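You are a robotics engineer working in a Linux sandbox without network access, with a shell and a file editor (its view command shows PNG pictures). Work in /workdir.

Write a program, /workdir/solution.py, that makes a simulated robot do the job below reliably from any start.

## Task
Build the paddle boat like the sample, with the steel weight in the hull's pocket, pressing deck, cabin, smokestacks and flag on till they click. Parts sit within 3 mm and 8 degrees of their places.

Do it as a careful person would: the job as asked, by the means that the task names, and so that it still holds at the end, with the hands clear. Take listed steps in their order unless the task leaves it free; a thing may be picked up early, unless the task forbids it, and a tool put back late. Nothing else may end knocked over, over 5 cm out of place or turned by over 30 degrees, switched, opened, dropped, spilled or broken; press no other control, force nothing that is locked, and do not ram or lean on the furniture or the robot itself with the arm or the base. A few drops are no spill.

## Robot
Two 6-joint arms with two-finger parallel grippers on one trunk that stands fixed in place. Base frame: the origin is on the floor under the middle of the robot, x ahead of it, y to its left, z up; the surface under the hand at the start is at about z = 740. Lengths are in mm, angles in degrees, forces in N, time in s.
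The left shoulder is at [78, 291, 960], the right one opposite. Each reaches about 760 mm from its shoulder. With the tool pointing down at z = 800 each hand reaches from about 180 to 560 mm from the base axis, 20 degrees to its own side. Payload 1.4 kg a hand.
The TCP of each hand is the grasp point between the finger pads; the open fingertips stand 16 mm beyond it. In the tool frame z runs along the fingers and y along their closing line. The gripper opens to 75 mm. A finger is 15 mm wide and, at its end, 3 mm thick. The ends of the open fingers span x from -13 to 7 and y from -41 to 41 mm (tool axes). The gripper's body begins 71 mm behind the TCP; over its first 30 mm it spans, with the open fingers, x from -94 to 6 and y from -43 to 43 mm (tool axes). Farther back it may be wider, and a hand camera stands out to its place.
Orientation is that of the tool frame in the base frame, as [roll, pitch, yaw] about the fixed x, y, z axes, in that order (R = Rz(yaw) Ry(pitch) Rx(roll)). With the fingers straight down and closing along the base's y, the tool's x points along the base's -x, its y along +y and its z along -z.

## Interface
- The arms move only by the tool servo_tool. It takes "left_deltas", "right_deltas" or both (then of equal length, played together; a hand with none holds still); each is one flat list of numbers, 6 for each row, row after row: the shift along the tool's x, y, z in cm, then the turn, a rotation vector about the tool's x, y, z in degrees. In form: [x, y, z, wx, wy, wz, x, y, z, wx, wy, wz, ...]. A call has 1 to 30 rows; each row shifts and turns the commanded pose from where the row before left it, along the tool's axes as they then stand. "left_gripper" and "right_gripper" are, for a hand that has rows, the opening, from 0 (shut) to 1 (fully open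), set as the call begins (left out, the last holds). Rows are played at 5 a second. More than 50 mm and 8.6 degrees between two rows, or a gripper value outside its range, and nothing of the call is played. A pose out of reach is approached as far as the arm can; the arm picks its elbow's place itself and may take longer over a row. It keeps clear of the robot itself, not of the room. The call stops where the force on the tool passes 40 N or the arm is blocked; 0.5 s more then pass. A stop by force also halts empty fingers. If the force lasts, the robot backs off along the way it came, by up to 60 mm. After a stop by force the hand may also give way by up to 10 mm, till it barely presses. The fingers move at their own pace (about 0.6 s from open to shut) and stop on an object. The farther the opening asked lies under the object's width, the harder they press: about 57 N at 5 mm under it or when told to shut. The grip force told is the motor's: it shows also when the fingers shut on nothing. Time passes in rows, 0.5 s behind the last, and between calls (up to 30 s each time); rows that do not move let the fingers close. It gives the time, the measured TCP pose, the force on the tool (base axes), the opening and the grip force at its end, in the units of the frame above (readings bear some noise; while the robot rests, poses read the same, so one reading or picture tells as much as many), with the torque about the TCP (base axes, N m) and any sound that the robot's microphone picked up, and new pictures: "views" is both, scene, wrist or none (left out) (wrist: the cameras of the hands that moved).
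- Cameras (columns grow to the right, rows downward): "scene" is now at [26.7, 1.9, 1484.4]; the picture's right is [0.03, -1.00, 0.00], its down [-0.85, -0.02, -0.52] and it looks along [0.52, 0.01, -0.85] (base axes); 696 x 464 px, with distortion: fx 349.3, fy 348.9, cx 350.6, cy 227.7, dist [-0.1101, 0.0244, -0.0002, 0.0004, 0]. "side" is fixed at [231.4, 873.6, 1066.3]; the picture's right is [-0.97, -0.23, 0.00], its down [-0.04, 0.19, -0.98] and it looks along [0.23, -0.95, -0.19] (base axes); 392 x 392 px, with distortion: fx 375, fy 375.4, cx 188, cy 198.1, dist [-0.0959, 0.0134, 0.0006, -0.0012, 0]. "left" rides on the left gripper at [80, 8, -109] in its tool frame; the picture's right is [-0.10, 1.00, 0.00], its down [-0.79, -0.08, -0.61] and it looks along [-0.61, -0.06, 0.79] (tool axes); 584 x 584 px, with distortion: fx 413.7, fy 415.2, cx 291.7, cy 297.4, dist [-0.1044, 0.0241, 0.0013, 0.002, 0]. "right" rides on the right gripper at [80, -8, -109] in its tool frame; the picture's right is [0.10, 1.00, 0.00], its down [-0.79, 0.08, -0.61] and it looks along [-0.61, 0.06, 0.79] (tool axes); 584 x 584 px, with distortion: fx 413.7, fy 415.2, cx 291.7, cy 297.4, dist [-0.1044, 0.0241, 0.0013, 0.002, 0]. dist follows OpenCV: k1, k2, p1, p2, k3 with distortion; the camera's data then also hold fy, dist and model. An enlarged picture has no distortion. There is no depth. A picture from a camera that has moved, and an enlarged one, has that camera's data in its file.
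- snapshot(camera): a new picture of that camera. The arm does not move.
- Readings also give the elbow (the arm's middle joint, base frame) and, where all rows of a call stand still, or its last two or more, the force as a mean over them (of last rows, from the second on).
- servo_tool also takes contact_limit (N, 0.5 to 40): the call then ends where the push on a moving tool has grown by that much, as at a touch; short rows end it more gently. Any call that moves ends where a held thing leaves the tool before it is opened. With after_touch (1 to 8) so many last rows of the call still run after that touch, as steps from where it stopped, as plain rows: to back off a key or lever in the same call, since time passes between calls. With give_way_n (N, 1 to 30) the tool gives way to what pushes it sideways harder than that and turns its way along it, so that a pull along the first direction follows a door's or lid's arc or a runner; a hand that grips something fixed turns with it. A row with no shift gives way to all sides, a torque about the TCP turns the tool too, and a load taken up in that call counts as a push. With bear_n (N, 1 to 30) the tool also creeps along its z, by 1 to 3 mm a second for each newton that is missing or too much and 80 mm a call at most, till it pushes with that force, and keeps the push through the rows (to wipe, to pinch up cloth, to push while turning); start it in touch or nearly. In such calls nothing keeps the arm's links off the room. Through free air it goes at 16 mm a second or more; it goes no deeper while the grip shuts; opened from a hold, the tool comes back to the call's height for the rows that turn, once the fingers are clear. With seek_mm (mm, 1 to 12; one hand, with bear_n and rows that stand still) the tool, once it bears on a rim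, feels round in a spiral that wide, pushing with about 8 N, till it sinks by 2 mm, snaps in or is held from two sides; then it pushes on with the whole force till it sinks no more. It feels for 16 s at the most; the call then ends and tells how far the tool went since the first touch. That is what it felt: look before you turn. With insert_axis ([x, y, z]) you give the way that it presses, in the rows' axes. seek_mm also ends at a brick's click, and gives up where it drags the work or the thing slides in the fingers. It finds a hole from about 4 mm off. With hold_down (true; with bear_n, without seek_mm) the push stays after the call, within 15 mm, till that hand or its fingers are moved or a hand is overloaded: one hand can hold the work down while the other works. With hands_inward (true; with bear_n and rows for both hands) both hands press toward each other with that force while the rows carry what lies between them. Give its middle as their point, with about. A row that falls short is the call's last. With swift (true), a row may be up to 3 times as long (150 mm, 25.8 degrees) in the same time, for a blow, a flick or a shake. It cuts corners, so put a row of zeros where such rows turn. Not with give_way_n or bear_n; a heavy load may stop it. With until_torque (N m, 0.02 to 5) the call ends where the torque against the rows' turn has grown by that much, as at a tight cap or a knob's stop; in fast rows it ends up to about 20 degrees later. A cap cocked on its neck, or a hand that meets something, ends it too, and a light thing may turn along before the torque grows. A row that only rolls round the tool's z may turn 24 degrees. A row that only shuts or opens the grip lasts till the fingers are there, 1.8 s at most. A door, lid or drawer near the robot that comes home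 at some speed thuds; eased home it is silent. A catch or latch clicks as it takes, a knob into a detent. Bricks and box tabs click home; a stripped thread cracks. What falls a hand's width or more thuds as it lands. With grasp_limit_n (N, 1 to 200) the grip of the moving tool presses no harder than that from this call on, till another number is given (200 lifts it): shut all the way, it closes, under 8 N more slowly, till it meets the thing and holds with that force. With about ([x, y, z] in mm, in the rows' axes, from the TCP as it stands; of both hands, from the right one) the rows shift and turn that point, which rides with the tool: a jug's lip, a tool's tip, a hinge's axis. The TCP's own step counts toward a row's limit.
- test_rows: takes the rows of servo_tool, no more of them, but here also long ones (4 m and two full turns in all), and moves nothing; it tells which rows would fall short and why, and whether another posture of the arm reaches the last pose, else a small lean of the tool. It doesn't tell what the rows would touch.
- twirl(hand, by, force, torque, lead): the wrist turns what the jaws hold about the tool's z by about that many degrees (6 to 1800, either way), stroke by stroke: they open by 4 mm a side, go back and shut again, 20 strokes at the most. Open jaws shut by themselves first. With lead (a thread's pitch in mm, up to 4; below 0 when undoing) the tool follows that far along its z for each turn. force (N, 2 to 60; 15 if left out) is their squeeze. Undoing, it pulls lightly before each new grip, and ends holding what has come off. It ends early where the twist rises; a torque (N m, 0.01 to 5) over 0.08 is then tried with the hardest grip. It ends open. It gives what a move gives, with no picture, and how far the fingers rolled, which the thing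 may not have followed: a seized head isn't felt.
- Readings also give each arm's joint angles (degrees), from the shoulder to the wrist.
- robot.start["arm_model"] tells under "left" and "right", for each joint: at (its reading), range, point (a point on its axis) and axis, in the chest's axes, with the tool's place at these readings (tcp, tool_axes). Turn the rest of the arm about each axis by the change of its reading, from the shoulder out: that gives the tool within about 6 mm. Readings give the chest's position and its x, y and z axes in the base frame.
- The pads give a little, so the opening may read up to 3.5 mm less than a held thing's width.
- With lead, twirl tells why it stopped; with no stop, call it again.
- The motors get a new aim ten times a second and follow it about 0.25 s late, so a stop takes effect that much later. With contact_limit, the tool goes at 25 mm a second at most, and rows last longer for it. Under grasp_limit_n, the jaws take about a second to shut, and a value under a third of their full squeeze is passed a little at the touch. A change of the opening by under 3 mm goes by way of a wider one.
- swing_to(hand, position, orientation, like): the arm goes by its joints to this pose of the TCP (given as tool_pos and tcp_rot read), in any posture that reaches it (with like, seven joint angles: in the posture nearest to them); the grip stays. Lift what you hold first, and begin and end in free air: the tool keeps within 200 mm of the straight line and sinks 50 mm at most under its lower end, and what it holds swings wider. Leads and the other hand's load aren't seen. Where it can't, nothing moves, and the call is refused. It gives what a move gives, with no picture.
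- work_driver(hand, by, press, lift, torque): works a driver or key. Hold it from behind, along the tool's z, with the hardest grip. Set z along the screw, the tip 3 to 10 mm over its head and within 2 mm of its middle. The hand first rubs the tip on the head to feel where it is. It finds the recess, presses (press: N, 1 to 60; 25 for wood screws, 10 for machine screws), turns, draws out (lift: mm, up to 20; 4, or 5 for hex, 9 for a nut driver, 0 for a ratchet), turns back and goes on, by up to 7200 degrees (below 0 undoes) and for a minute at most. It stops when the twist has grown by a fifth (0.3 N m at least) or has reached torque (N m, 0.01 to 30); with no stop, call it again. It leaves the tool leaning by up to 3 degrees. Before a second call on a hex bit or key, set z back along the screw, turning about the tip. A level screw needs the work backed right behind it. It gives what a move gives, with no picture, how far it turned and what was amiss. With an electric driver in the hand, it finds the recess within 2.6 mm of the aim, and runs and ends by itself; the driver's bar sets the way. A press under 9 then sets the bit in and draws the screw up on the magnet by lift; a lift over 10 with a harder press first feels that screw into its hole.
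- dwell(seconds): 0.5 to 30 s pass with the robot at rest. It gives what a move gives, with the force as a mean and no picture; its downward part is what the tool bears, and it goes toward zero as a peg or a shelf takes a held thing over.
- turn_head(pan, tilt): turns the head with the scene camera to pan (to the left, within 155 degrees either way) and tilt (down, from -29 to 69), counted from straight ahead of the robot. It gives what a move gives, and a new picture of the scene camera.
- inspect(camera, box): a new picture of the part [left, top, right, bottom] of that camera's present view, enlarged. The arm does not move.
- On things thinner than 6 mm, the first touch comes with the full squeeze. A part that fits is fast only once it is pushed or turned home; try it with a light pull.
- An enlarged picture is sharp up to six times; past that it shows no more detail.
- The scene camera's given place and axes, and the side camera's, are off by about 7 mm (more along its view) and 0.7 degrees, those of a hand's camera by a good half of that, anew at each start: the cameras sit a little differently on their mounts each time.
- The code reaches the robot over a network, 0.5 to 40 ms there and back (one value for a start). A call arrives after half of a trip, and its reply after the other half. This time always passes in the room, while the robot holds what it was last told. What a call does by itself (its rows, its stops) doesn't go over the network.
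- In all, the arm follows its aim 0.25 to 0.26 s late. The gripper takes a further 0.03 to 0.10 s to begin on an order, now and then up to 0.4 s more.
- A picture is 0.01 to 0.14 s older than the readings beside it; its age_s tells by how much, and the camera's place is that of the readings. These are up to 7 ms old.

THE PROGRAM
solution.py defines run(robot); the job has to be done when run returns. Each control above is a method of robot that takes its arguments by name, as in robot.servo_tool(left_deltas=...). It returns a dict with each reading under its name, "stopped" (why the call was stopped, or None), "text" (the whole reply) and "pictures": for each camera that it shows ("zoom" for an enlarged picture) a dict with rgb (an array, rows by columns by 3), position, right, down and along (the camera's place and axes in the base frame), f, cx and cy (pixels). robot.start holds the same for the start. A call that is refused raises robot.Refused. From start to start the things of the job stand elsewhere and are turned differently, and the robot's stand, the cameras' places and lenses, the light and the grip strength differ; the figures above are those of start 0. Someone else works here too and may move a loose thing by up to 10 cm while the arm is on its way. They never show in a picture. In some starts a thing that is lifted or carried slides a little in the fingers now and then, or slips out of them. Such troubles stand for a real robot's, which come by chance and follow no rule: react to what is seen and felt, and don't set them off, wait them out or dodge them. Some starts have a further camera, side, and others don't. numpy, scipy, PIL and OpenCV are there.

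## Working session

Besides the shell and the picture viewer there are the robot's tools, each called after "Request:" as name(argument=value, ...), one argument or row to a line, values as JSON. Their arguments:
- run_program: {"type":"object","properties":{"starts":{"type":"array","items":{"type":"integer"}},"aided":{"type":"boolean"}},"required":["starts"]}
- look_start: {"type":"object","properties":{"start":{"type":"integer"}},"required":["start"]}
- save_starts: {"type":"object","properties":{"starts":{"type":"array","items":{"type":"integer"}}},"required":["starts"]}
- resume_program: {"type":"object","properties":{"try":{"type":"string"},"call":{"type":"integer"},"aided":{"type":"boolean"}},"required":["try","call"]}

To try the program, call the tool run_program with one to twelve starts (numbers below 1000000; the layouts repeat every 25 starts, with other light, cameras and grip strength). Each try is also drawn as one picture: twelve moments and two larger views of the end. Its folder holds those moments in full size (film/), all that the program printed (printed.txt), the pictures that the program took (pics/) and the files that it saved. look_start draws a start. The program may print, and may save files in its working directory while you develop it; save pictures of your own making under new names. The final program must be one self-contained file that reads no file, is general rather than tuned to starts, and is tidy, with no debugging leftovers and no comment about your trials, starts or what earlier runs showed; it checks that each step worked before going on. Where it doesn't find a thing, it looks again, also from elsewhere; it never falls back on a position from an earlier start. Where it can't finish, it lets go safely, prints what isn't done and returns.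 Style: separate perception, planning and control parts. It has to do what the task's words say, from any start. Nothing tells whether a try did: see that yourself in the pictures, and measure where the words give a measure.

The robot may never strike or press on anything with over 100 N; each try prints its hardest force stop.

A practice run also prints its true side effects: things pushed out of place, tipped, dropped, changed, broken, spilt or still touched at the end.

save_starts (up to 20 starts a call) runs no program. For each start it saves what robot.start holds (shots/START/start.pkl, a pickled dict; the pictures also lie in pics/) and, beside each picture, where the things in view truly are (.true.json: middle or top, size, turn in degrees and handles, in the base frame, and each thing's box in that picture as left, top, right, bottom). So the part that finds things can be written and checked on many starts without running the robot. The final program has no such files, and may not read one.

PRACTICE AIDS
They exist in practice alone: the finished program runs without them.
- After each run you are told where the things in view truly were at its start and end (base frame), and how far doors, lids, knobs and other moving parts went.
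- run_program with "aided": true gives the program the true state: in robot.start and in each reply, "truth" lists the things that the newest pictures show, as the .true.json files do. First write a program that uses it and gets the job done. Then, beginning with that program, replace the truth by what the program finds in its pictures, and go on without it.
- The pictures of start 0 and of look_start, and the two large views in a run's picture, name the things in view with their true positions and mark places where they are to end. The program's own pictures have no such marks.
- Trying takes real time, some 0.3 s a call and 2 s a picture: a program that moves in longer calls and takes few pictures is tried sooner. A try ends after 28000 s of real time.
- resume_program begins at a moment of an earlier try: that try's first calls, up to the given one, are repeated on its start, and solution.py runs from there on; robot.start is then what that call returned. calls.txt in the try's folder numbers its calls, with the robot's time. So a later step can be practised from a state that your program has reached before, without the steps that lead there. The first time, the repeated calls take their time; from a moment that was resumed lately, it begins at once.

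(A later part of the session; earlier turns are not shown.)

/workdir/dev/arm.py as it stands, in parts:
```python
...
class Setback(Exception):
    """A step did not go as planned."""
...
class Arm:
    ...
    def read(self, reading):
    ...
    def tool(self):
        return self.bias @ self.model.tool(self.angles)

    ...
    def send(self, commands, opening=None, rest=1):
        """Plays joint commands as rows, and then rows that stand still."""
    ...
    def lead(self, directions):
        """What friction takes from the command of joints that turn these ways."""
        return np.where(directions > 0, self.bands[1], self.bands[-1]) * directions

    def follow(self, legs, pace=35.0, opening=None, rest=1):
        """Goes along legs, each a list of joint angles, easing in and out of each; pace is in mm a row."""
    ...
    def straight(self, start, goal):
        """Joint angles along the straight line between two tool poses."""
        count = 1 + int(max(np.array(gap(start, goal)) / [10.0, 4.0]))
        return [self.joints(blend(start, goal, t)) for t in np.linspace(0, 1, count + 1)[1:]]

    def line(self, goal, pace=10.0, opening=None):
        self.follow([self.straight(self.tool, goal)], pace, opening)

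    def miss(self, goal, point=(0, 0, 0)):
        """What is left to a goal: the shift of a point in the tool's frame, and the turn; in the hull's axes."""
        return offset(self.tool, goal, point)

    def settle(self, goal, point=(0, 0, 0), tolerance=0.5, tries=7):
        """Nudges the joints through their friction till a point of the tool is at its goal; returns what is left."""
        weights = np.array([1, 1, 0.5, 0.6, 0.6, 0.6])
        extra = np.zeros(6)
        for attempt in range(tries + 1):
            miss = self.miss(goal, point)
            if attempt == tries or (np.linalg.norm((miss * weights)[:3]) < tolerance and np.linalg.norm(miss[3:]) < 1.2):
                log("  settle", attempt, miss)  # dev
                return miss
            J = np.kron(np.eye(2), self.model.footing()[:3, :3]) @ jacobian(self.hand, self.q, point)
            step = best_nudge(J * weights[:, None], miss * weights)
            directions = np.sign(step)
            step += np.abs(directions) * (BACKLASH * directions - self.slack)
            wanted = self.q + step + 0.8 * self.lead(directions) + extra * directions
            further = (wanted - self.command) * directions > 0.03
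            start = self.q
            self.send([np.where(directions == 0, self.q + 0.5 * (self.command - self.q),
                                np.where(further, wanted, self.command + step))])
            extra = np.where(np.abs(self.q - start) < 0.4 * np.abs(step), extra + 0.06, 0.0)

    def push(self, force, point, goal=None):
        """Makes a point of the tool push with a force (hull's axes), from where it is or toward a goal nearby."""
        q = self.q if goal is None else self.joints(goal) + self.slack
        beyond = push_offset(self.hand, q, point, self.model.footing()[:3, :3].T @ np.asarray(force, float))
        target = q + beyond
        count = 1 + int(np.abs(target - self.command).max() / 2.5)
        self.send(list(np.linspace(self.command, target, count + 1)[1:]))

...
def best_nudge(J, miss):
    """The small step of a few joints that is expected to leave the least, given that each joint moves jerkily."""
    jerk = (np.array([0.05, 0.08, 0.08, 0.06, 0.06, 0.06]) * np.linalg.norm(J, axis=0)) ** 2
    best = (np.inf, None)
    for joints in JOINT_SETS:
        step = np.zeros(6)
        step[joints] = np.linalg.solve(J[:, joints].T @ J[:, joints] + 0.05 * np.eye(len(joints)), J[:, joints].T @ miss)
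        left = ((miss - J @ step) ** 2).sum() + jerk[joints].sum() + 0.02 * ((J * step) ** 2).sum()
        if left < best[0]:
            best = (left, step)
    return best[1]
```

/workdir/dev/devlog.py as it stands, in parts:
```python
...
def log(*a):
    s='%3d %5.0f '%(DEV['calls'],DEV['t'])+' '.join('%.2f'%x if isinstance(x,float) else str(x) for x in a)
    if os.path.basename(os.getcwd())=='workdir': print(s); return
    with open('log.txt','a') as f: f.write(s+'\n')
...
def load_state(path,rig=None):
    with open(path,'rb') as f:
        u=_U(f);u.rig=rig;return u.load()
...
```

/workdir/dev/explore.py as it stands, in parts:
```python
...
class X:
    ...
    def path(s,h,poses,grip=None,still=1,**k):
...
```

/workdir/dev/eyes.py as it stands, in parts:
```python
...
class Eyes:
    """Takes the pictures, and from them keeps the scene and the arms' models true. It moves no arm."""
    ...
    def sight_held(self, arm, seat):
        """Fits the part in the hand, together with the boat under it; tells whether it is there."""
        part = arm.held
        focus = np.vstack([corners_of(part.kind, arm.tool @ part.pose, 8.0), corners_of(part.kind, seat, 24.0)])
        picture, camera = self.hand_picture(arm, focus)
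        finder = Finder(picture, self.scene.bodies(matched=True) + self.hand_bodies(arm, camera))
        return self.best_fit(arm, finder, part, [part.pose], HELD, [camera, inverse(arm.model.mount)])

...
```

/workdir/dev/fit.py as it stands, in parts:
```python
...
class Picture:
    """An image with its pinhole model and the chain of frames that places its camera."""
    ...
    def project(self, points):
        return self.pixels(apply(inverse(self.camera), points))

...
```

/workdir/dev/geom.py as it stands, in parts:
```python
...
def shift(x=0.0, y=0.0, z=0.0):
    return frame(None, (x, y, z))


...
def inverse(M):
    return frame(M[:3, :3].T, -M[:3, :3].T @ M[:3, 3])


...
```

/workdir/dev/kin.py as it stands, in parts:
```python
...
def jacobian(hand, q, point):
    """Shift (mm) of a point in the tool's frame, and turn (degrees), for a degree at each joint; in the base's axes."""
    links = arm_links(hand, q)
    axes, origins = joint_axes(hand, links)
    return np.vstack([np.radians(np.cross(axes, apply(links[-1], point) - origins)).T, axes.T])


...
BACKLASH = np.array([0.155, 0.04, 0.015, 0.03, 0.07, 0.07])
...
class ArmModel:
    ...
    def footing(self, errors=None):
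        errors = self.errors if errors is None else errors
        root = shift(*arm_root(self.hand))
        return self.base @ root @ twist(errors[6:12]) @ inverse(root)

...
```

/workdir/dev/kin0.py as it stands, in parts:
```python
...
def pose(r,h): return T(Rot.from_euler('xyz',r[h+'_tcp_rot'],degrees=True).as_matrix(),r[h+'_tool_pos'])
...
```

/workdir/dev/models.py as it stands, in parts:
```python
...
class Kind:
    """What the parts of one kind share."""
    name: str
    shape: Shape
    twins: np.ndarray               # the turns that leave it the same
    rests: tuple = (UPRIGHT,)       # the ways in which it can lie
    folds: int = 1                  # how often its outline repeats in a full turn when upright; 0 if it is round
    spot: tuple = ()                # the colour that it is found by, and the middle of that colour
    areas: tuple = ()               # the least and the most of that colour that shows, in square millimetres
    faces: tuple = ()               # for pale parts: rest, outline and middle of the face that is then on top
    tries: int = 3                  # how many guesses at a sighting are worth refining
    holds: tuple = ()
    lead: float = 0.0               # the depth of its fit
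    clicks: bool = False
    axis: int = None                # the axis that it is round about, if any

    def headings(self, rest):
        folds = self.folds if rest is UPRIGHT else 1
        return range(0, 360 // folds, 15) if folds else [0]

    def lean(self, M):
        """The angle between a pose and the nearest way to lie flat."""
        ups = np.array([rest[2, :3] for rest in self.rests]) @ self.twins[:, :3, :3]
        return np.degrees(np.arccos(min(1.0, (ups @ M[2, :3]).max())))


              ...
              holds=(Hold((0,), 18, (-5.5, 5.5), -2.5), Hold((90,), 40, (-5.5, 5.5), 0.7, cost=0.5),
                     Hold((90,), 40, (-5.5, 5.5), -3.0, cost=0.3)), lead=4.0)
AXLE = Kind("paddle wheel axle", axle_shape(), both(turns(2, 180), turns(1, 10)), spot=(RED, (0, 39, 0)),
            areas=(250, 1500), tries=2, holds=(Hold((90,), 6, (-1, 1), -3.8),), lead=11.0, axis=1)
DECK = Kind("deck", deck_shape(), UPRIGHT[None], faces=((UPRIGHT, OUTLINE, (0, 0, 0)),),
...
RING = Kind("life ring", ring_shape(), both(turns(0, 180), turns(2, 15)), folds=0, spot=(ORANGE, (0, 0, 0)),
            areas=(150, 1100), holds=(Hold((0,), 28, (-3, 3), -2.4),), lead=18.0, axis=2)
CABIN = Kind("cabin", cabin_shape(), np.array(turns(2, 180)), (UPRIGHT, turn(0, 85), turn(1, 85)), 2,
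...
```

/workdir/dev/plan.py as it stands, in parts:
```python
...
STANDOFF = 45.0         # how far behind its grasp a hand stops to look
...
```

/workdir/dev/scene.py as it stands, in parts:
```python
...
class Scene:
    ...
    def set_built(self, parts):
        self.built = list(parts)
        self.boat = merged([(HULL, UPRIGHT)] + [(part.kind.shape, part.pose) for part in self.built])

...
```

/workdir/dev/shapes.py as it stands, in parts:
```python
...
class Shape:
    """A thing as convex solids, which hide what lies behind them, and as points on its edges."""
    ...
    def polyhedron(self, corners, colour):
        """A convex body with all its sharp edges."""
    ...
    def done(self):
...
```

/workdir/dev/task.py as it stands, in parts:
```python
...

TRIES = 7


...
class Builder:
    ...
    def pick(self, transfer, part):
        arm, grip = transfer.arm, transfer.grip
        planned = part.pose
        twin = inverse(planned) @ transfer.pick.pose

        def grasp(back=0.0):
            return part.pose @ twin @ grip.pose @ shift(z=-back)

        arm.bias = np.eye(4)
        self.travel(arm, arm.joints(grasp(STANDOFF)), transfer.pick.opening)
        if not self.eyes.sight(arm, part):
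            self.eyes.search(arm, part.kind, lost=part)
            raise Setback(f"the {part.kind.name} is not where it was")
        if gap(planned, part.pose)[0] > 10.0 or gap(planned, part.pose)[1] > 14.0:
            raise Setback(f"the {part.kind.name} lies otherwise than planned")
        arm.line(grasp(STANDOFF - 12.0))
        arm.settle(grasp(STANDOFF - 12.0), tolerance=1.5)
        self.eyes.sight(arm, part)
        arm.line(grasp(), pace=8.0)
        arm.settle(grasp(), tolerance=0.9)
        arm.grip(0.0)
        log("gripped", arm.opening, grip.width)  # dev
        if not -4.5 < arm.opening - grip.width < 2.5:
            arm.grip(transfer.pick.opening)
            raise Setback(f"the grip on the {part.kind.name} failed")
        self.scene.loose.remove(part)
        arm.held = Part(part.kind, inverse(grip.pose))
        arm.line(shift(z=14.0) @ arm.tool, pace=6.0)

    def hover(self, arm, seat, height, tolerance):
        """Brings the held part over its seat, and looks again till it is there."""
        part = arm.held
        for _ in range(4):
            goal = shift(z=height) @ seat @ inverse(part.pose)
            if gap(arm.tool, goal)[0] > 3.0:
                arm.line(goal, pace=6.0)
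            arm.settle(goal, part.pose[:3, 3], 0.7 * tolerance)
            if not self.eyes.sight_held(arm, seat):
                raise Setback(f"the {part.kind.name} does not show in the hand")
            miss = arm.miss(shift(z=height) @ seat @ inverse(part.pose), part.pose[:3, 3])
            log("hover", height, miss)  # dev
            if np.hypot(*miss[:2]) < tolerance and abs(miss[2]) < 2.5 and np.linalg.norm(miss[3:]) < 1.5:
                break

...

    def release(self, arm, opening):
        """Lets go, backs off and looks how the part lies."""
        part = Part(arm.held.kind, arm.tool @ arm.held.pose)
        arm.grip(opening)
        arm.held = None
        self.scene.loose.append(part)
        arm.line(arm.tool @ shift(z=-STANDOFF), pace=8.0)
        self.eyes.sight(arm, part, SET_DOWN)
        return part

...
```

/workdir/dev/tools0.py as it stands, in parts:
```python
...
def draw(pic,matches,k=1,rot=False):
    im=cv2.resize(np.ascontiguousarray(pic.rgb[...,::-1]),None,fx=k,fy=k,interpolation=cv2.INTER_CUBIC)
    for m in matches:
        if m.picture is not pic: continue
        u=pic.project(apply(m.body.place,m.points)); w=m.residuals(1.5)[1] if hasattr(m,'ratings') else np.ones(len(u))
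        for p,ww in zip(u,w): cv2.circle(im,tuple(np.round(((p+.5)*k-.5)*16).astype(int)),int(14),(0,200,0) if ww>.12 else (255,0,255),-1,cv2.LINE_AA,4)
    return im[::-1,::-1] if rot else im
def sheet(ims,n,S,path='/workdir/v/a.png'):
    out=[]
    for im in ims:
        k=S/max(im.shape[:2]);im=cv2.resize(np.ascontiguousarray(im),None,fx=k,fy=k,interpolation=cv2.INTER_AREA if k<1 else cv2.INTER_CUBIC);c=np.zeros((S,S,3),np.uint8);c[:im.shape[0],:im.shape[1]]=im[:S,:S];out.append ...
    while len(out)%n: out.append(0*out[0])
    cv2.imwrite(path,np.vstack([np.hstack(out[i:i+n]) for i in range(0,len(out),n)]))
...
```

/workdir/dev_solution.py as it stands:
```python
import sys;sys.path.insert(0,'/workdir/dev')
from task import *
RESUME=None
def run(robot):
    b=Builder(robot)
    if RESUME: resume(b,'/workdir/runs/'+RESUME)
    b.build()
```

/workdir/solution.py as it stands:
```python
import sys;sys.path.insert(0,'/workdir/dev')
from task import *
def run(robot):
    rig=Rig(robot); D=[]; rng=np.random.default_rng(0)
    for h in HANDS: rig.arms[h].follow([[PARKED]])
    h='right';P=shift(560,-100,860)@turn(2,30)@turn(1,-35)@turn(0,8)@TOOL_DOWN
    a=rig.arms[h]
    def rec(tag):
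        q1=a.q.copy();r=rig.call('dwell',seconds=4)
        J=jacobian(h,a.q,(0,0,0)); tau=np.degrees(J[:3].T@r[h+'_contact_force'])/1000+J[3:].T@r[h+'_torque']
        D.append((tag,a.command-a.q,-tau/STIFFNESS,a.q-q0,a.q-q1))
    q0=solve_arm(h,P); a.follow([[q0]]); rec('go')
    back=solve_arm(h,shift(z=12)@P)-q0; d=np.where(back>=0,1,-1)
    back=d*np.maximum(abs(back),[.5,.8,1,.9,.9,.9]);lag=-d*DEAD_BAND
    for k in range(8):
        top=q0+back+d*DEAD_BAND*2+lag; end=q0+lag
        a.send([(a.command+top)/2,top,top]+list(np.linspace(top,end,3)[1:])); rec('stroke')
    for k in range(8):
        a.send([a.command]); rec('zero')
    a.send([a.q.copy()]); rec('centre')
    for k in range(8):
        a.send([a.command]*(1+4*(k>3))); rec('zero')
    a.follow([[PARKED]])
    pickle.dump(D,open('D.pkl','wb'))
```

```bash
cd /workdir && python - <<'EOF'
s=open('dev/arm.py').read()
old=s[s.index('    def settle(self'):s.index('    def push(self')]
new='''    def jacobian(self, point):
        return np.kron(np.eye(2), self.model.footing()[:3, :3]) @ jacobian(self.hand, self.q, point)

    def aim(self, goal, point):
        """What would be left to a goal once the shoulder alone had brought a point to its height, and its Jacobian."""
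        J, miss = self.jacobian(point), self.miss(goal, point)
        sinking = np.outer(J[:, 1], np.eye(6)[2]) / J[2, 1]
        return miss - sinking @ miss, J - sinking @ J

    def settle(self, left, weights, tolerance, tries=10):
        """Nudges the joints through their friction till what is left, a miss and its Jacobian, is small."""
        weights = np.asarray(weights, float)
        for attempt in range(tries + 1):
            miss, J = left()
            log("    nudge", miss, self.command - self.q)  # dev
            if attempt == tries or np.linalg.norm(miss * weights) < tolerance:
                log("  settle", attempt, miss)  # dev
                return
            step = best_nudge(J * weights[:, None], miss * weights)
            directions, lag = np.sign(step), self.command - self.q
            step += np.abs(directions) * (BACKLASH * directions - self.slack)
            lag = np.where(lag * directions > 0.75 * np.abs(self.lead(directions)), lag, 0.75 * self.lead(directions))
            self.send([np.where(directions == 0, self.eased(), self.q + lag + step)])

    def eased(self):
        """Commands that leave the joints where they are, well inside their friction."""
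        return self.q + 0.3 * (self.command - self.q)

    def sink(self, depth, point):
        """Lowers a point by the shoulder alone, which keeps a truer line than all joints together."""
        start, target = self.eased(), self.eased()
        start[1] = max(self.command[1], self.q[1] + 0.7 * self.bands[1][1])
        target[1] = max(self.command[1], self.q[1] + self.bands[1][1]) - depth / self.jacobian(point)[2, 1]
        self.send(list(np.linspace(start, target, 2 + int(depth / 2.5))))

'''
s=s.replace(old,new)
s=s.replace("np.array([0.05, 0.08, 0.08, 0.06, 0.06, 0.06])","np.array([0.09, 0.12, 0.2, 0.08, 0.1, 0.1])")
s=s.replace('''    jerk = (''','''    jerk = (''').replace("    best = (np.inf, None)","    best = (np.inf, None)")
s=s.replace('''    def line(self, goal, pace=10.0, opening=None):
        self.follow([self.straight(self.tool, goal)], pace, opening)
''','''    def line(self, goal, pace=10.0, tolerance=None):
        """Goes straight to a tool pose; with a tolerance, it then works off what friction left."""
        self.follow([self.straight(self.tool, goal)], pace)
        if tolerance is not None:
            self.settle(lambda: (self.miss(goal), self.jacobian((0, 0, 0))), (1, 1, 0.7, 0.4, 0.4, 0.4), tolerance, 6)
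''').replace("def miss(self, goal, point=(0, 0, 0)):","def miss(self, goal, point=(0, 0, 0)):")
open('dev/arm.py','w').write(s)

s=open('dev/task.py').read()
s=s.replace('''        arm.line(grasp(STANDOFF - 12.0))
        arm.settle(grasp(STANDOFF - 12.0), tolerance=1.5)
''','''        arm.line(grasp(STANDOFF - 12.0))
''').replace('''        arm.line(grasp(), pace=8.0)
        arm.settle(grasp(), tolerance=0.9)
''','''        arm.line(grasp(), pace=8.0, tolerance=1.3)
''')
old=s[s.index('    def hover(self'):s.index('    def release(self')]
new='''    def check_held(self, arm, seat):
        """Looks at the held part; returns how far it is from its seat."""
        if not self.eyes.sight_held(arm, seat):
            raise Setback(f"the {arm.held.kind.name} does not show in the hand")
        return -arm.miss(seat @ inverse(arm.held.pose), arm.held.pose[:3, 3])

    def line_up(self, arm, seat):
        """Brings the held part a little over its fit, so that sinking will take it in."""
        part, kind = arm.held, arm.held.kind
        weights = np.array([1, 1, 0, 0.3, 0.3, 0.0 if kind.axis == 2 else np.radians(kind.shape.radius)])

        def left():
            return arm.aim(shift(z=kind.lead) @ seat @ inverse(part.pose), part.pose[:3, 3])

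        for _ in range(6):
            over = shift(z=kind.lead + 4.0) @ seat @ inverse(part.pose)
            if np.linalg.norm(left()[0] * weights) > 3.5 or abs(arm.miss(over, part.pose[:3, 3])[2]) > 3.0:
                slope = arm.jacobian(part.pose[:3, 3])[:3, 1]
                arm.line(shift(*(4.0 * slope[:2] / slope[2])) @ over, pace=6.0)
            arm.settle(left, weights, 0.8 * kind.play)
            height = self.check_held(arm, seat)[2] - kind.lead
            log("lined", height, left()[0])  # dev
            if np.linalg.norm(left()[0] * weights) < kind.play and height < 7.0:
                break
        return height

    def engage(self, arm, seat):
        """Gets the held part started in its fit."""
        kind = arm.held.kind
        for _ in range(5):
            height = self.line_up(arm, seat)
            for depth in (height + 4.0, 4.0):
                arm.sink(depth, arm.held.pose[:3, 3])
                off = self.check_held(arm, seat)
                log("sunk", off, arm.force)  # dev
                if off[2] < kind.lead - 2.0:
                    return
                if np.hypot(*off[:2]) > 2.0 * kind.play:
                    break
            arm.line(shift(z=6.0) @ arm.tool, pace=4.0)
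        raise Setback(f"the {kind.name} does not go in")

    def insert(self, arm, seat):
        """Lowers the held part into its seat, and presses it home if it is one that clicks."""
        part, kind = arm.held, arm.held.kind
        clicks = self.rig.clicks
        self.engage(arm, seat)
        point, goal = part.pose[:3, 3], seat @ inverse(part.pose)
        arm.line(shift(z=-1.5) @ goal, pace=2.5)
        log("lowered", arm.miss(goal, point), arm.force)  # dev
        if kind.clicks:
            for force in PRESS_FORCES:
                if self.rig.clicks == clicks:
                    arm.push([0, 0, -force], point, goal)
                    log("pushed", force, arm.miss(goal, point), arm.force)  # dev
            arm.push([0, 0, 0], point, goal)
            log("relaxed", arm.miss(goal, point), arm.force)  # dev
        log("seen", self.check_held(arm, seat))  # dev
        return self.rig.clicks > clicks

'''
s=s.replace(old,new)
s=s.replace('''        if not self.eyes.sight_held(arm, seat):
            raise Setback(f"the {kind.name} does not show in the hand")
        if not transfer''','''        self.check_held(arm, seat)
        if not transfer''')
s=s.replace("TRIES = 7","TRIES = 7\nPRESS_FORCES = (3.0, 5.0, 7.0, 9.0, 12.0, 15.0, 19.0)")
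open('dev/task.py','w').write(s)
s=open('dev/models.py').read()
s=s.replace("    clicks: bool = False\n","    play: float = 0.8               # how far off it may come to its fit\n    clicks: bool = False\n")
s=s.replace("cost=0.3)), lead=4.0)","cost=0.3)), lead=4.0, play=0.5)").replace("lead=11.0,","lead=11.0, play=1.4,").replace("lead=18.0,","lead=18.0, play=1.4,")
open('dev/models.py','w').write(s)
EOF
cp dev_solution.py solution.py; cd dev && python -c "import task"
```

```text
(no output)
```

Request:
run_program(
  starts=[0],
)

```text
start 0: the program crashed; ended at 97 s after 70 calls; force stops 0; side effects: boat weight is still touched; picture: runs/014_start0/film.png
truly, at the start (base frame, mm): steel weight middle [358.0, 34.0, 757.0], turned -34.0 degrees; paddle wheel axle middle [408.0, 253.0, 770.0], turned 130.0 degrees; orange life ring middle [375.0, 105.0, 757.0], turned -118.0 degrees; white deck middle [591.0, 246.0, 764.0], turned -102.0 degrees; yellow cabin middle [465.0, 232.0, 768.0], turned -85.0 degrees; red smokestack middle [342.0, -89.0, 765.0], turned 144.0 degrees; red smokestack middle [466.0, -278.0, 765.0], turned -60.0 degrees; green flag middle [392.0, -266.0, 775.0], turned 78.0 degrees; blue hull middle [475.0, 56.0, 766.0], turned -90.0 degrees; boat work board middle [468.0, 50.0, 750.0], turned -90.0 degrees; sample boat middle [545.0, -193.0, 793.0], turned -90.0 degrees; red pennant middle [370.0, 495.0, 782.0], turned -90.0 degrees; yellow hopper middle [440.0, 498.0, 773.0], turned -90.0 degrees
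truly, at the end (base frame, mm): steel weight middle [475.0, 77.0, 769.0], turned -90.0 degrees; paddle wheel axle middle [408.0, 253.0, 770.0], turned 130.0 degrees; orange life ring middle [375.0, 105.0, 757.0], turned -118.0 degrees; white deck middle [591.0, 246.0, 764.0], turned -102.0 degrees; yellow cabin middle [465.0, 232.0, 768.0], turned -85.0 degrees; red smokestack middle [342.0, -89.0, 765.0], turned 144.0 degrees; red smokestack middle [466.0, -278.0, 765.0], turned -60.0 degrees; green flag middle [392.0, -266.0, 775.0], turned 78.0 degrees; blue hull middle [475.0, 57.0, 766.0], turned -90.0 degrees; boat work board middle [468.0, 50.0, 750.0], turned -90.0 degrees; sample boat middle [545.0, -193.0, 793.0], turned -90.0 degrees; yellow hopper middle [440.0, 498.0, 773.0], turned -90.0 degrees; red pennant middle [370.0, 495.0, 782.0], turned -90.0 degrees
steel weight: the steel weight does not go in
Traceback (most recent call last):
  File "/workdir/dev/task.py", line 221, in mount
    if self.place(transfer):
       ~~~~~~~~~~^^^^^^^^^^
  File "/workdir/dev/task.py", line 200, in place
    clicked = self.insert(arm, seat)
  File "/workdir/dev/task.py", line 164, in insert
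    self.engage(arm, seat)
    ~~~~~~~~~~~^^^^^^^^^^^
  File "/workdir/dev/task.py", line 158, in engage
    raise Setback(f"the {kind.name} does not go in")
arm.Setback: the steel weight does not go in

During handling of the above exception, another exception occurred:

Traceback (most recent call last):
  File "solution.py", line 7, in run
    b.build()
    ~~~~~~~^^
  File "/workdir/dev/task.py", line 233, in build
    if not self.mount(kind, seat):
           ~~~~~~~~~~^^^^^^^^^^^^
  File "/workdir/dev/task.py", line 226, in mount
    self.recover()
    ~~~~~~~~~~~~^^
  File "/workdir/dev/task.py", line 211, in recover
    raise RuntimeError("holding")
RuntimeError: holding
```

```bash
cd /workdir && grep -v -e nudge -e "  camera" -e found -e taken runs/014_start0/log.txt | tail -n +12
```

```text
 23    49 checkpoint cpu 9
 23    49 PLAN steel weight left 0.59 final True w 18 42.00 34.00 [  22.  -116.7    5.5] tilt [4.9 5. ]
 26    58 sight steel weight 0.95 1 [ 0.7 -1.5 -0.3  0.1  0.4 -0.3] [93.6]
 28    59 sight steel weight 0.92 1 [-0.   0.1 -0.1  0.1  0.2  0.1] [91.]
 29    61   settle 0 [-0.1  0.4  1.4 -0.1  0.2 -0. ]
 30    62 gripped 17.10 18
 33    68 sight steel weight 1.00 1 [ 1.6 -0.1  0.9  0.1  1.2  0. ] [99.4 95.9]
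 36    71   settle 2 [-0.2  0.   0.   0.1 -0.5  0.3]
 37    71 sight steel weight 1.00 1 [ 0.1 -0.1 -0.2  0.  -0.1 -0. ] [100.  95.]
 37    71 lined 3.35 [-0.2 -0.2  0.   0.  -0.4  0.3]
 39    73 sight steel weight 0.99 1 [ 0.1 -0.  -0.1 -0.1 -0.1 -0.1] [98.9 88.5]
 39    73 sunk [-0.1 -0.5  3.5 -0.   0.2 -0.3] [-6.2  3.   1.5]
 41    74 sight steel weight 0.99 1 [ 0.  -0.  -0.  -0.1 -0.  -0.1] [99.3 88.3]
 41    74 sunk [-0.1 -0.5  3.5 -0.1  0.2 -0.3] [-0.7  0.9  3.5]
 44    78   settle 2 [-0.2 -0.1  0.   0.  -0.2  0.1]
 45    78 sight steel weight 1.00 1 [-0.1 -0.   0.1 -0.   0.1 -0. ] [99.9 94.4]
 45    78 lined 0.45 [-0.1 -0.3  0.  -0.  -0.3  0.1]
 47    79 sight steel weight 1.00 1 [ 0. -0. -0. -0. -0.  0.] [100.   91.8]
 47    79 sunk [ 0.2  0.1  3.5 -0.1  0.2 -0.1] [-3.3  3.5  3. ]
 49    80 sight steel weight 1.00 1 [ 0.  0. -0. -0.  0. -0.] [100.   93.9]
 49    80 sunk [ 0.2  0.1  3.5 -0.1  0.3 -0.1] [-6.5  3.7  3.4]
 51    83   settle 1 [-0.   0.1  0.   0.4 -0.5  0.1]
 52    83 sight steel weight 0.99 1 [-0. -0.  0.  0.  0. -0.] [99.1 93.7]
 52    83 lined 2.38 [ 0.1  0.   0.   0.3 -0.5  0.1]
 54    84 sight steel weight 1.00 1 [-0. -0.  0. -0.  0.  0.] [100.  95.]
 54    84 sunk [ 0.6  0.8  3.5 -0.1  0.3 -0.1] [-1.5  0.6  3. ]
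 56    87   settle 1 [-0.1 -0.1  0.   0.4 -0.6  0.3]
 57    87 sight steel weight 1.00 1 [-0. -0. -0.  0.  0. -0.] [99.5 94.7]
 57    87 lined 2.46 [-0.3 -0.3  0.   0.4 -0.5  0.3]
 59    88 sight steel weight 1.00 1 [ 0.   0.  -0.  -0.1 -0.   0. ] [99.7 94.4]
 59    88 sunk [ 0.1 -0.2  3.4 -0.6  0.6 -0.4] [-5.1  3.2  2.9]
 61    90 sight steel weight 0.99 1 [ 0.  -0.  -0.   0.1 -0.  -0. ] [98.7 91. ]
 61    90 sunk [ 0.1 -0.2  3.4 -0.5  0.6 -0.4] [-4.1  2.6  3. ]
 64    93   settle 2 [-0.2  0.   0.   0.6 -0.6  0.4]
 65    93 sight steel weight 1.00 1 [-0.1 -0.   0.1 -0.1  0.  -0.1] [100.   95.4]
 65    93 lined 2.83 [-0.4  0.1  0.   0.6 -0.6  0.5]
 67    94 sight steel weight 1.00 1 [ 0. -0. -0. -0. -0.  0.] [100.   92.9]
 67    94 sunk [ 0.2 -0.7  3.4 -0.7  0.7 -0.5] [-1.6  2.2  3. ]
 69    96 sight steel weight 1.00 1 [-0.  0.  0.  0.  0.  0.] [99.7 94.5]
 69    96 sunk [ 0.1 -0.7  3.4 -0.7  0.7 -0.5] [-1.2  1.   2.9]
 70    97 SETBACK the steel weight does not go in
```

```bash
cd /workdir && cat > tv.py <<'EOF'
import sys;sys.path.insert(0,'/workdir/dev')
from task import *
from tools0 import draw,sheet
import devlog
np.set_printoptions(precision=2,suppress=True,linewidth=200)
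class R: pass
def view(run,n):
    d=load_state(f'/workdir/runs/{run}/v{n:03d}.pkl');d['scene'].set_built(d['scene'].built)
    e=Eyes.__new__(Eyes);e.scene=d['scene'];e.white=d['white'];arm=d['arm']
    def hp(arm,focus=None): return Picture(d['data'],[d['camera']],d['white'][arm.hand]),d['camera']
    def hp2(arm,focus=None):
        e.picture,c=hp(arm);return e.picture,c
    e.hand_picture=hp2
    return e,arm,d
def crop(e,pic,ms,point,half,S=780,dots=True):
    u=pic.project(point);k=S/(2*half)
    im=draw(pic,ms if dots else [],k);c=((u+.5)*k).astype(int)
    im=np.pad(im,((S,S),(S,S),(0,0)));return im[c[1]+S//2:c[1]+3*S//2,c[0]+S//2:c[0]+3*S//2][::-1,::-1]
EOF
python - <<'EOF'
exec(open('/workdir/tv.py').read())
e,arm,d=view('014_start0',49)
import eyes;M=[]
eyes.log_picture=lambda t,p,m:M.append(m)
e.sight_held(arm,BUILD_ORDER[0][1]);P=arm.tool@arm.held.pose;print(P[:3,3],d['camera'].M[:3,3])
g=lambda im:(255*(im/255.)**.6).astype(np.uint8)
sheet([g(crop(e,e.picture,M[0],P[:3,3]+[-6,0,0],125,dots=k)) for k in(0,1)],2,780)
EOF
```

```text
  0     0 sight steel weight 1.00 1 [ 0.01  0.   -0.   -0.01  0.01 -0.01] [100.    93.91]
  0     0   camera [ 0.17  0.57 -0.44 -0.02  0.06  0.04]
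[-18.83   0.14  11.99] [-110.81    6.29  121.26]
```

View /workdir/v/a.png

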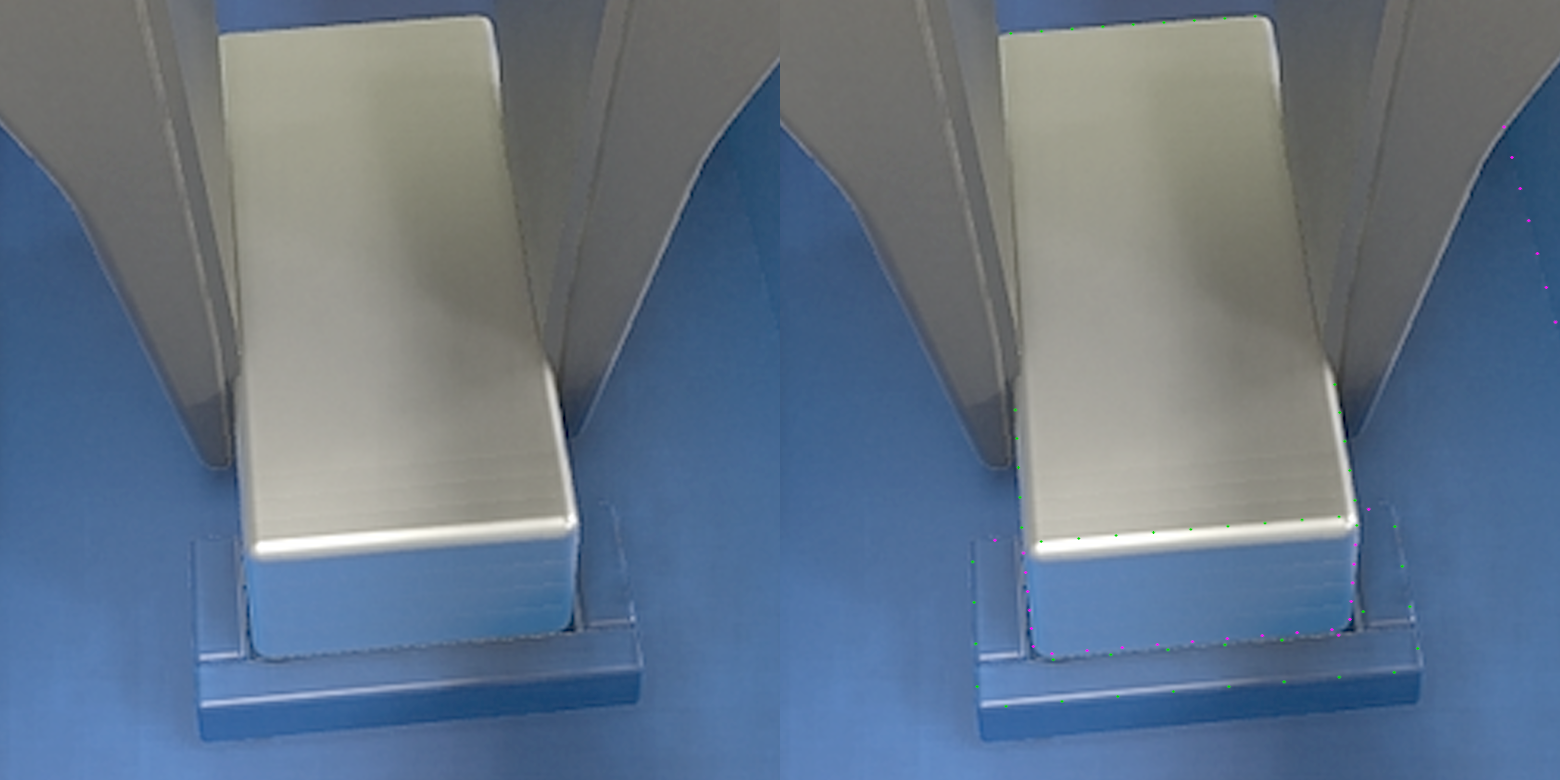

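```bash
cd /workdir && python - <<'EOF'
exec(open('/workdir/tv.py').read())
import eyes,itertools;M=[]
eyes.log_picture=lambda t,p,m:M.append(m);eyes.log=lambda *a:None
def wshape(c,half=(20,9,5.5)):
    s=Shape();h=np.array(half)
    s.polyhedron([np.array(sg)*(h-c*(1-np.eye(3)[k])) for sg in itertools.product((-1,1),repeat=3) for k in range(3)],STEEL);return s.done()
old=WEIGHT.shape
for c in (0,.45,.6,.75,.9):
    WEIGHT.shape=wshape(c) if c else old;out=[]
    for run,n in (('014_start0',39),('014_start0',49),('014_start0',54),('014_start0',61),('009_start0',57)):
        e,arm,d=view(run,n);arm.held.pose=shift(.4,0,-.6)@arm.held.pose
        e.sight_held(arm,BUILD_ORDER[0][1]);P=arm.tool@arm.held.pose;out.append('%s %.2f'%(P[:3,3]-[-19,0,8.5],arm.held.score))
    print(c,*out)
    if c==.6: 
        g=lambda im:(255*(im/255.)**.6).astype(np.uint8)
        sheet([g(crop(e,e.picture,M[-1],P[:3,3]+[-6,0,0],125,dots=k)) for k in(1,)],1,780)
EOF
```

```text
0 [-0.21 -0.51  3.59] 0.99 [0.09 0.14 3.57] 1.00 [0.56 0.85 3.58] 1.00 [ 0.04 -0.17  3.45] 0.99 [1.35 2.18 3.7 ] 0.97
0.45 [ 0.26 -0.58  3.15] 0.97 [0.69 0.07 2.97] 0.99 [1.14 0.85 3.  ] 0.96 [ 0.79 -0.25  2.66] 0.99 [1.97 2.04 3.08] 0.98
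0.6 [-0.63 -0.52  4.14] 0.99 [-0.27  0.19  4.05] 1.00 [0.27 0.9  3.99] 1.00 [-0.31 -0.13  3.9 ] 0.99 [1.01 2.2  4.15] 0.96
0.75 [-1.38 -0.45  4.98] 0.96 [-0.99  0.19  4.86] 0.90 [-0.54  0.9   4.9 ] 0.97 [-1.1  -0.07  4.83] 0.96 [0.04 2.2  5.23] 0.95
0.9 [-2.09 -0.39  5.78] 0.82 [-1.55  0.26  5.54] 0.79 [-1.11  0.97  5.55] 0.79 [-1.55  0.03  5.36] 0.79 [-0.92  2.27  6.3 ] 0.84
```

```bash
cd /workdir; ls; ls dev; wc -l dev/*.py; cat dev/geom.py dev/kin.py
```

```text
all_truth.txt
cal.pkl
dev
dev_solution.py
fing.pkl
mont.py
pics
runs
shots
solution.py
start0
t1.py
t10.py
t11.py
t2.py
t3.py
t4.py
t5.py
t6.py
t7.py
t8.py
t9.py
tv.py
v
__pycache__
arm.py
devlog.py
explore.py
eyes.py
fit.py
geom.py
kin.py
kin0.py
models.py
plan.py
pm.py
scene.py
see.py
shapes.py
task.py
tools0.py
truth.py
   199 dev/arm.py
    61 dev/devlog.py
    52 dev/explore.py
   181 dev/eyes.py
   252 dev/fit.py
    83 dev/geom.py
   156 dev/kin.py
    21 dev/kin0.py
   227 dev/models.py
   321 dev/plan.py
    85 dev/pm.py
    88 dev/scene.py
   259 dev/see.py
   175 dev/shapes.py
   240 dev/task.py
    59 dev/tools0.py
    18 dev/truth.py
  2477 total
import numpy as np
import cv2


def rotvec(v):
    """Rotation matrix of a rotation vector in radians."""
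    return cv2.Rodrigues(np.asarray(v, float))[0]


def logrot(R):
    """Rotation vector (radians) of a rotation matrix."""
    w = np.array([R[2, 1] - R[1, 2], R[0, 2] - R[2, 0], R[1, 0] - R[0, 1]]) / 2
    s, c = np.linalg.norm(w), (np.trace(R) - 1) / 2
    if s > 1e-6:
        return w * np.arctan2(s, c) / s
    return w if c > 0 else cv2.Rodrigues(np.ascontiguousarray(R))[0].ravel()


def frame(R=None, p=(0, 0, 0)):
    M = np.eye(4)
    if R is not None:
        M[:3, :3] = R
    M[:3, 3] = p
    return M


def shift(x=0.0, y=0.0, z=0.0):
    return frame(None, (x, y, z))


def turn(axis, degrees):
    """Frame turned about its x (0), y (1) or z (2) axis."""
    c, s = np.cos(np.radians(degrees)), np.sin(np.radians(degrees))
    i, j = (axis + 1) % 3, (axis + 2) % 3
    M = np.eye(4)
    M[i, i], M[i, j], M[j, i], M[j, j] = c, -s, s, c
    return M


def inverse(M):
    return frame(M[:3, :3].T, -M[:3, :3].T @ M[:3, 3])


def apply(M, points):
    return np.asarray(points, float) @ M[:3, :3].T + M[:3, 3]


def unit(v):
    v = np.asarray(v, float)
    return v / np.maximum(np.linalg.norm(v, axis=-1, keepdims=True), 1e-12)


def twist(v):
    """Frame of a step (x, y, z in mm, then a rotation vector in degrees)."""
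    return frame(rotvec(np.radians(v[3:])), v[:3])


def untwist(M):
    return np.r_[M[:3, 3], np.degrees(logrot(M[:3, :3]))]


def gap(A, B):
    """Distance (mm) and angle (degrees) between two frames."""
    v = untwist(inverse(A) @ B)
    return np.linalg.norm(v[:3]), np.linalg.norm(v[3:])


def offset(A, B, point=(0, 0, 0)):
    """The shift of a point that rides with a frame from A to B, and the turn; in the outer axes."""
    return np.r_[apply(B, point) - apply(A, point), np.degrees(logrot(B[:3, :3] @ A[:3, :3].T))]


def blend(A, B, t):
    """Frame on the straight way from A to B."""
    return frame(A[:3, :3] @ rotvec(t * logrot(A[:3, :3].T @ B[:3, :3])), A[:3, 3] + t * (B[:3, 3] - A[:3, 3]))


def heading(M):
    return np.degrees(np.arctan2(M[1, 0], M[0, 0]))


def wrap(a, period=360.0):
    return (a + period / 2) % period - period / 2
import numpy as np
from geom import *

HANDS = ("left", "right")
SIDE = {"left": -1.0, "right": 1.0}
JOINT_LOW = np.array([-148.0, -88.0, 24.0, -88.0, 2.0, -118.0])
JOINT_HIGH = np.array([173.0, 118.0, 175.0, 88.0, 178.0, 118.0])
UPPER_ARM, FOREARM, FOREARM_BEND = 264.0, np.hypot(245.0, 60.0), np.degrees(np.arctan2(60.0, 245.0))
WRIST_LINK, TOOL_LENGTH, TOOL_CRANK = 74.0, 166.3, 44.0
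TOOL_DOWN = np.diag([-1.0, 1.0, -1.0, 1.0])


def arm_root(hand):
    return np.array([60.0, -300.0 * SIDE[hand], 960.0])


def arm_links(hand, q):
    """Frames behind each of the six joints, then the tool's frame."""
    s = SIDE[hand]
    steps = (frame(None, arm_root(hand)) @ turn(2, s * q[0]),
             shift(20.0) @ turn(1, q[1]),
             shift(z=UPPER_ARM) @ turn(1, q[2] - 90),
             shift(245.0, 0, 60.0) @ turn(1, q[3] - 90),
             shift(z=-WRIST_LINK) @ turn(0, -s * (q[4] - 90)),
             turn(2, -s * q[5]),
             shift(-TOOL_CRANK, 0, -TOOL_LENGTH) @ TOOL_DOWN)
    links, M = [], np.eye(4)
    for step in steps:
        M = M @ step
        links.append(M)
    return links


def forward(hand, q):
    return arm_links(hand, q)[-1]


def solve_arm(hand, tools):
    """Joint angles for one tool frame or a stack of them; NaN where the arm is too short."""
    tools = np.asarray(tools)
    s = SIDE[hand]
    x, z, p = tools[..., :3, 0], tools[..., :3, 2], tools[..., :3, 3]
    w = p - TOOL_CRANK * x - TOOL_LENGTH * z - arm_root(hand)
    azimuth = np.arctan2(w[..., 1], w[..., 0])
    out = np.stack([np.cos(azimuth), np.sin(azimuth), 0 * azimuth], -1)
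    across = np.stack([-np.sin(azimuth), np.cos(azimuth), 0 * azimuth], -1)
    lean = np.arctan2((z * out).sum(-1), -z[..., 2])
    swing = np.arcsin(np.clip((z * across).sum(-1), -1, 1))
    ahead = out * np.cos(lean)[..., None] + np.sin(lean)[..., None] * np.array([0, 0, 1.0])
    roll = np.arctan2((x * np.cross(z, ahead)).sum(-1), -(x * ahead).sum(-1))
    r = np.hypot(w[..., 0], w[..., 1]) - 20.0 - WRIST_LINK * np.sin(lean)
    h = w[..., 2] + WRIST_LINK * np.cos(lean)
    with np.errstate(invalid="ignore"):
        bend = np.arccos((r * r + h * h - UPPER_ARM ** 2 - FOREARM ** 2) / (2 * UPPER_ARM * FOREARM))
    shoulder = np.degrees(np.arctan2(r, h) - np.arctan2(FOREARM * np.sin(bend), UPPER_ARM + FOREARM * np.cos(bend)))
    elbow = np.degrees(bend) + FOREARM_BEND
    return np.stack([s * np.degrees(azimuth), shoulder, elbow, 180 - np.degrees(lean) - shoulder - elbow,
                     90 - s * np.degrees(swing), -s * np.degrees(roll)], -1)


def joint_margin(q):
    """Degrees left to the nearest joint limit; very negative out of reach."""
    return np.nan_to_num(np.minimum(q - JOINT_LOW, JOINT_HIGH - q), nan=-999.0).min(-1)


def joint_axes(hand, links):
    s = SIDE[hand]
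    axes = [s * links[0][:3, 2], links[1][:3, 1], links[2][:3, 1], links[3][:3, 1], -s * links[4][:3, 0], -s * links[5][:3, 2]]
    return np.array(axes), np.array([link[:3, 3] for link in links[:6]])


def jacobian(hand, q, point):
    """Shift (mm) of a point in the tool's frame, and turn (degrees), for a degree at each joint; in the base's axes."""
    links = arm_links(hand, q)
    axes, origins = joint_axes(hand, links)
    return np.vstack([np.radians(np.cross(axes, apply(links[-1], point) - origins)).T, axes.T])


STIFFNESS = np.radians([80.0, 80.0, 80.0, 10.0, 10.0, 10.0])    # N m for each degree between command and joint
DEAD_BAND = np.array([0.25, 0.8, 0.65, 0.48, 0.42, 0.43])       # degrees of command that friction swallows
BACKLASH = np.array([0.155, 0.04, 0.015, 0.03, 0.07, 0.07])
FLEX = np.array([0.0, 0.045, 0.03, 0.25, 0.7, 0.0])             # degrees of unread sag for each N m
MASSES = ((1, 1.3, (0, 0, 132)), (2, 1.0, (125, 0, 45)), (3, 0.45, (30, 0, -55)), (4, 0.4, (0, 0, 0)), (5, 0.7, (0, 0, -70)))
# Balls that cover the arm down to the gripper's body: link, middle, radius.
ARM_BALLS = ([(1, (0, 0, z), 55) for z in (0, 70, 140, 200, 264)]
             + [(2, (x, 0, 60 * x / 245), 48) for x in (60, 120, 185, 245)]
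             + [(3, (20, 0, -74), 42), (3, (95, 0, -74), 34), (5, (0, 0, -45), 42)])


def sag(hand, q):
    links = arm_links(hand, q)
    axes, origins = joint_axes(hand, links)
    load = np.zeros(6)
    for link, mass, middle in MASSES:
        lever = apply(links[link], middle) - origins[:link + 1]
        load[:link + 1] += 9.81e-3 * mass * (lever[:, 0] * axes[:link + 1, 1] - lever[:, 1] * axes[:link + 1, 0])
    return FLEX * load


def push_offset(hand, q, point, force):
    """How far the joints' commands must lie beyond the joints for a point of the tool to push with a force."""
    return np.degrees(jacobian(hand, q, point)[:3].T @ force) / 1000.0 / STIFFNESS


def arm_balls(hand, q):
    links = arm_links(hand, q)
    return np.array([apply(links[link], middle) for link, middle, _ in ARM_BALLS]), np.array([b[2] for b in ARM_BALLS], float)


class ArmModel:
    """Where the hand and its camera truly are for given readings, learnt from the camera's sightings of the boats.

    The unknowns are the joints' offsets, the error in the shoulder's place and that in the camera's mount."""

    def __init__(self, hand, base, mount):
        self.hand, self.base, self.rated_mount = hand, base, mount
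        self.errors = np.r_[np.zeros(10), -1.0, np.zeros(7)]
        self.covariance = np.diag(np.r_[0.4, 0.4, 0.4, 3, 3, 3, 12, 12, 10, 0.5, 0.5, 0.8, 0.6, 0.6, 0.8, 0.15, 0.15, 0.15] ** 2)

    def footing(self, errors=None):
        errors = self.errors if errors is None else errors
        root = shift(*arm_root(self.hand))
        return self.base @ root @ twist(errors[6:12]) @ inverse(root)

    @property
    def mount(self):
        return self.rated_mount @ twist(self.errors[12:])

    def tool(self, q):
        return self.footing() @ forward(self.hand, q + self.errors[:6] + sag(self.hand, q))

    def rough_joints(self, tools):
        return solve_arm(self.hand, inverse(self.footing()) @ tools) - self.errors[:6]

    def joints(self, tool):
        q = self.rough_joints(tool)
        return q - sag(self.hand, q)

    def expect(self, q):
        """The camera's pose, its covariance, and how it changes with each unknown."""
        bent = q + sag(self.hand, q)

        def camera(errors):
            return self.footing(errors) @ forward(self.hand, bent + errors[:6]) @ self.rated_mount @ twist(errors[12:])

        M = camera(self.errors)
        J = np.array([untwist(inverse(M) @ camera(self.errors + step)) for step in 0.01 * np.eye(18)]).T / 0.01
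        return M, J @ self.covariance @ J.T + np.diag([0.6, 0.6, 0.6, 0.15, 0.15, 0.15]) ** 2, J

    def learn(self, q, seen, covariance):
        """Takes in a camera pose that was fitted with the expected one as its prior."""
        M, expected, J = self.expect(q)
        gain = self.covariance @ J.T @ np.linalg.inv(expected)
        self.errors = self.errors + gain @ untwist(inverse(M) @ seen)
        self.covariance = self.covariance - gain @ (expected - covariance) @ gain.T
        self.covariance += np.diag(np.r_[[0.02] * 6, [0.15] * 3, [0.02] * 3, [0.0] * 6] ** 2)
```

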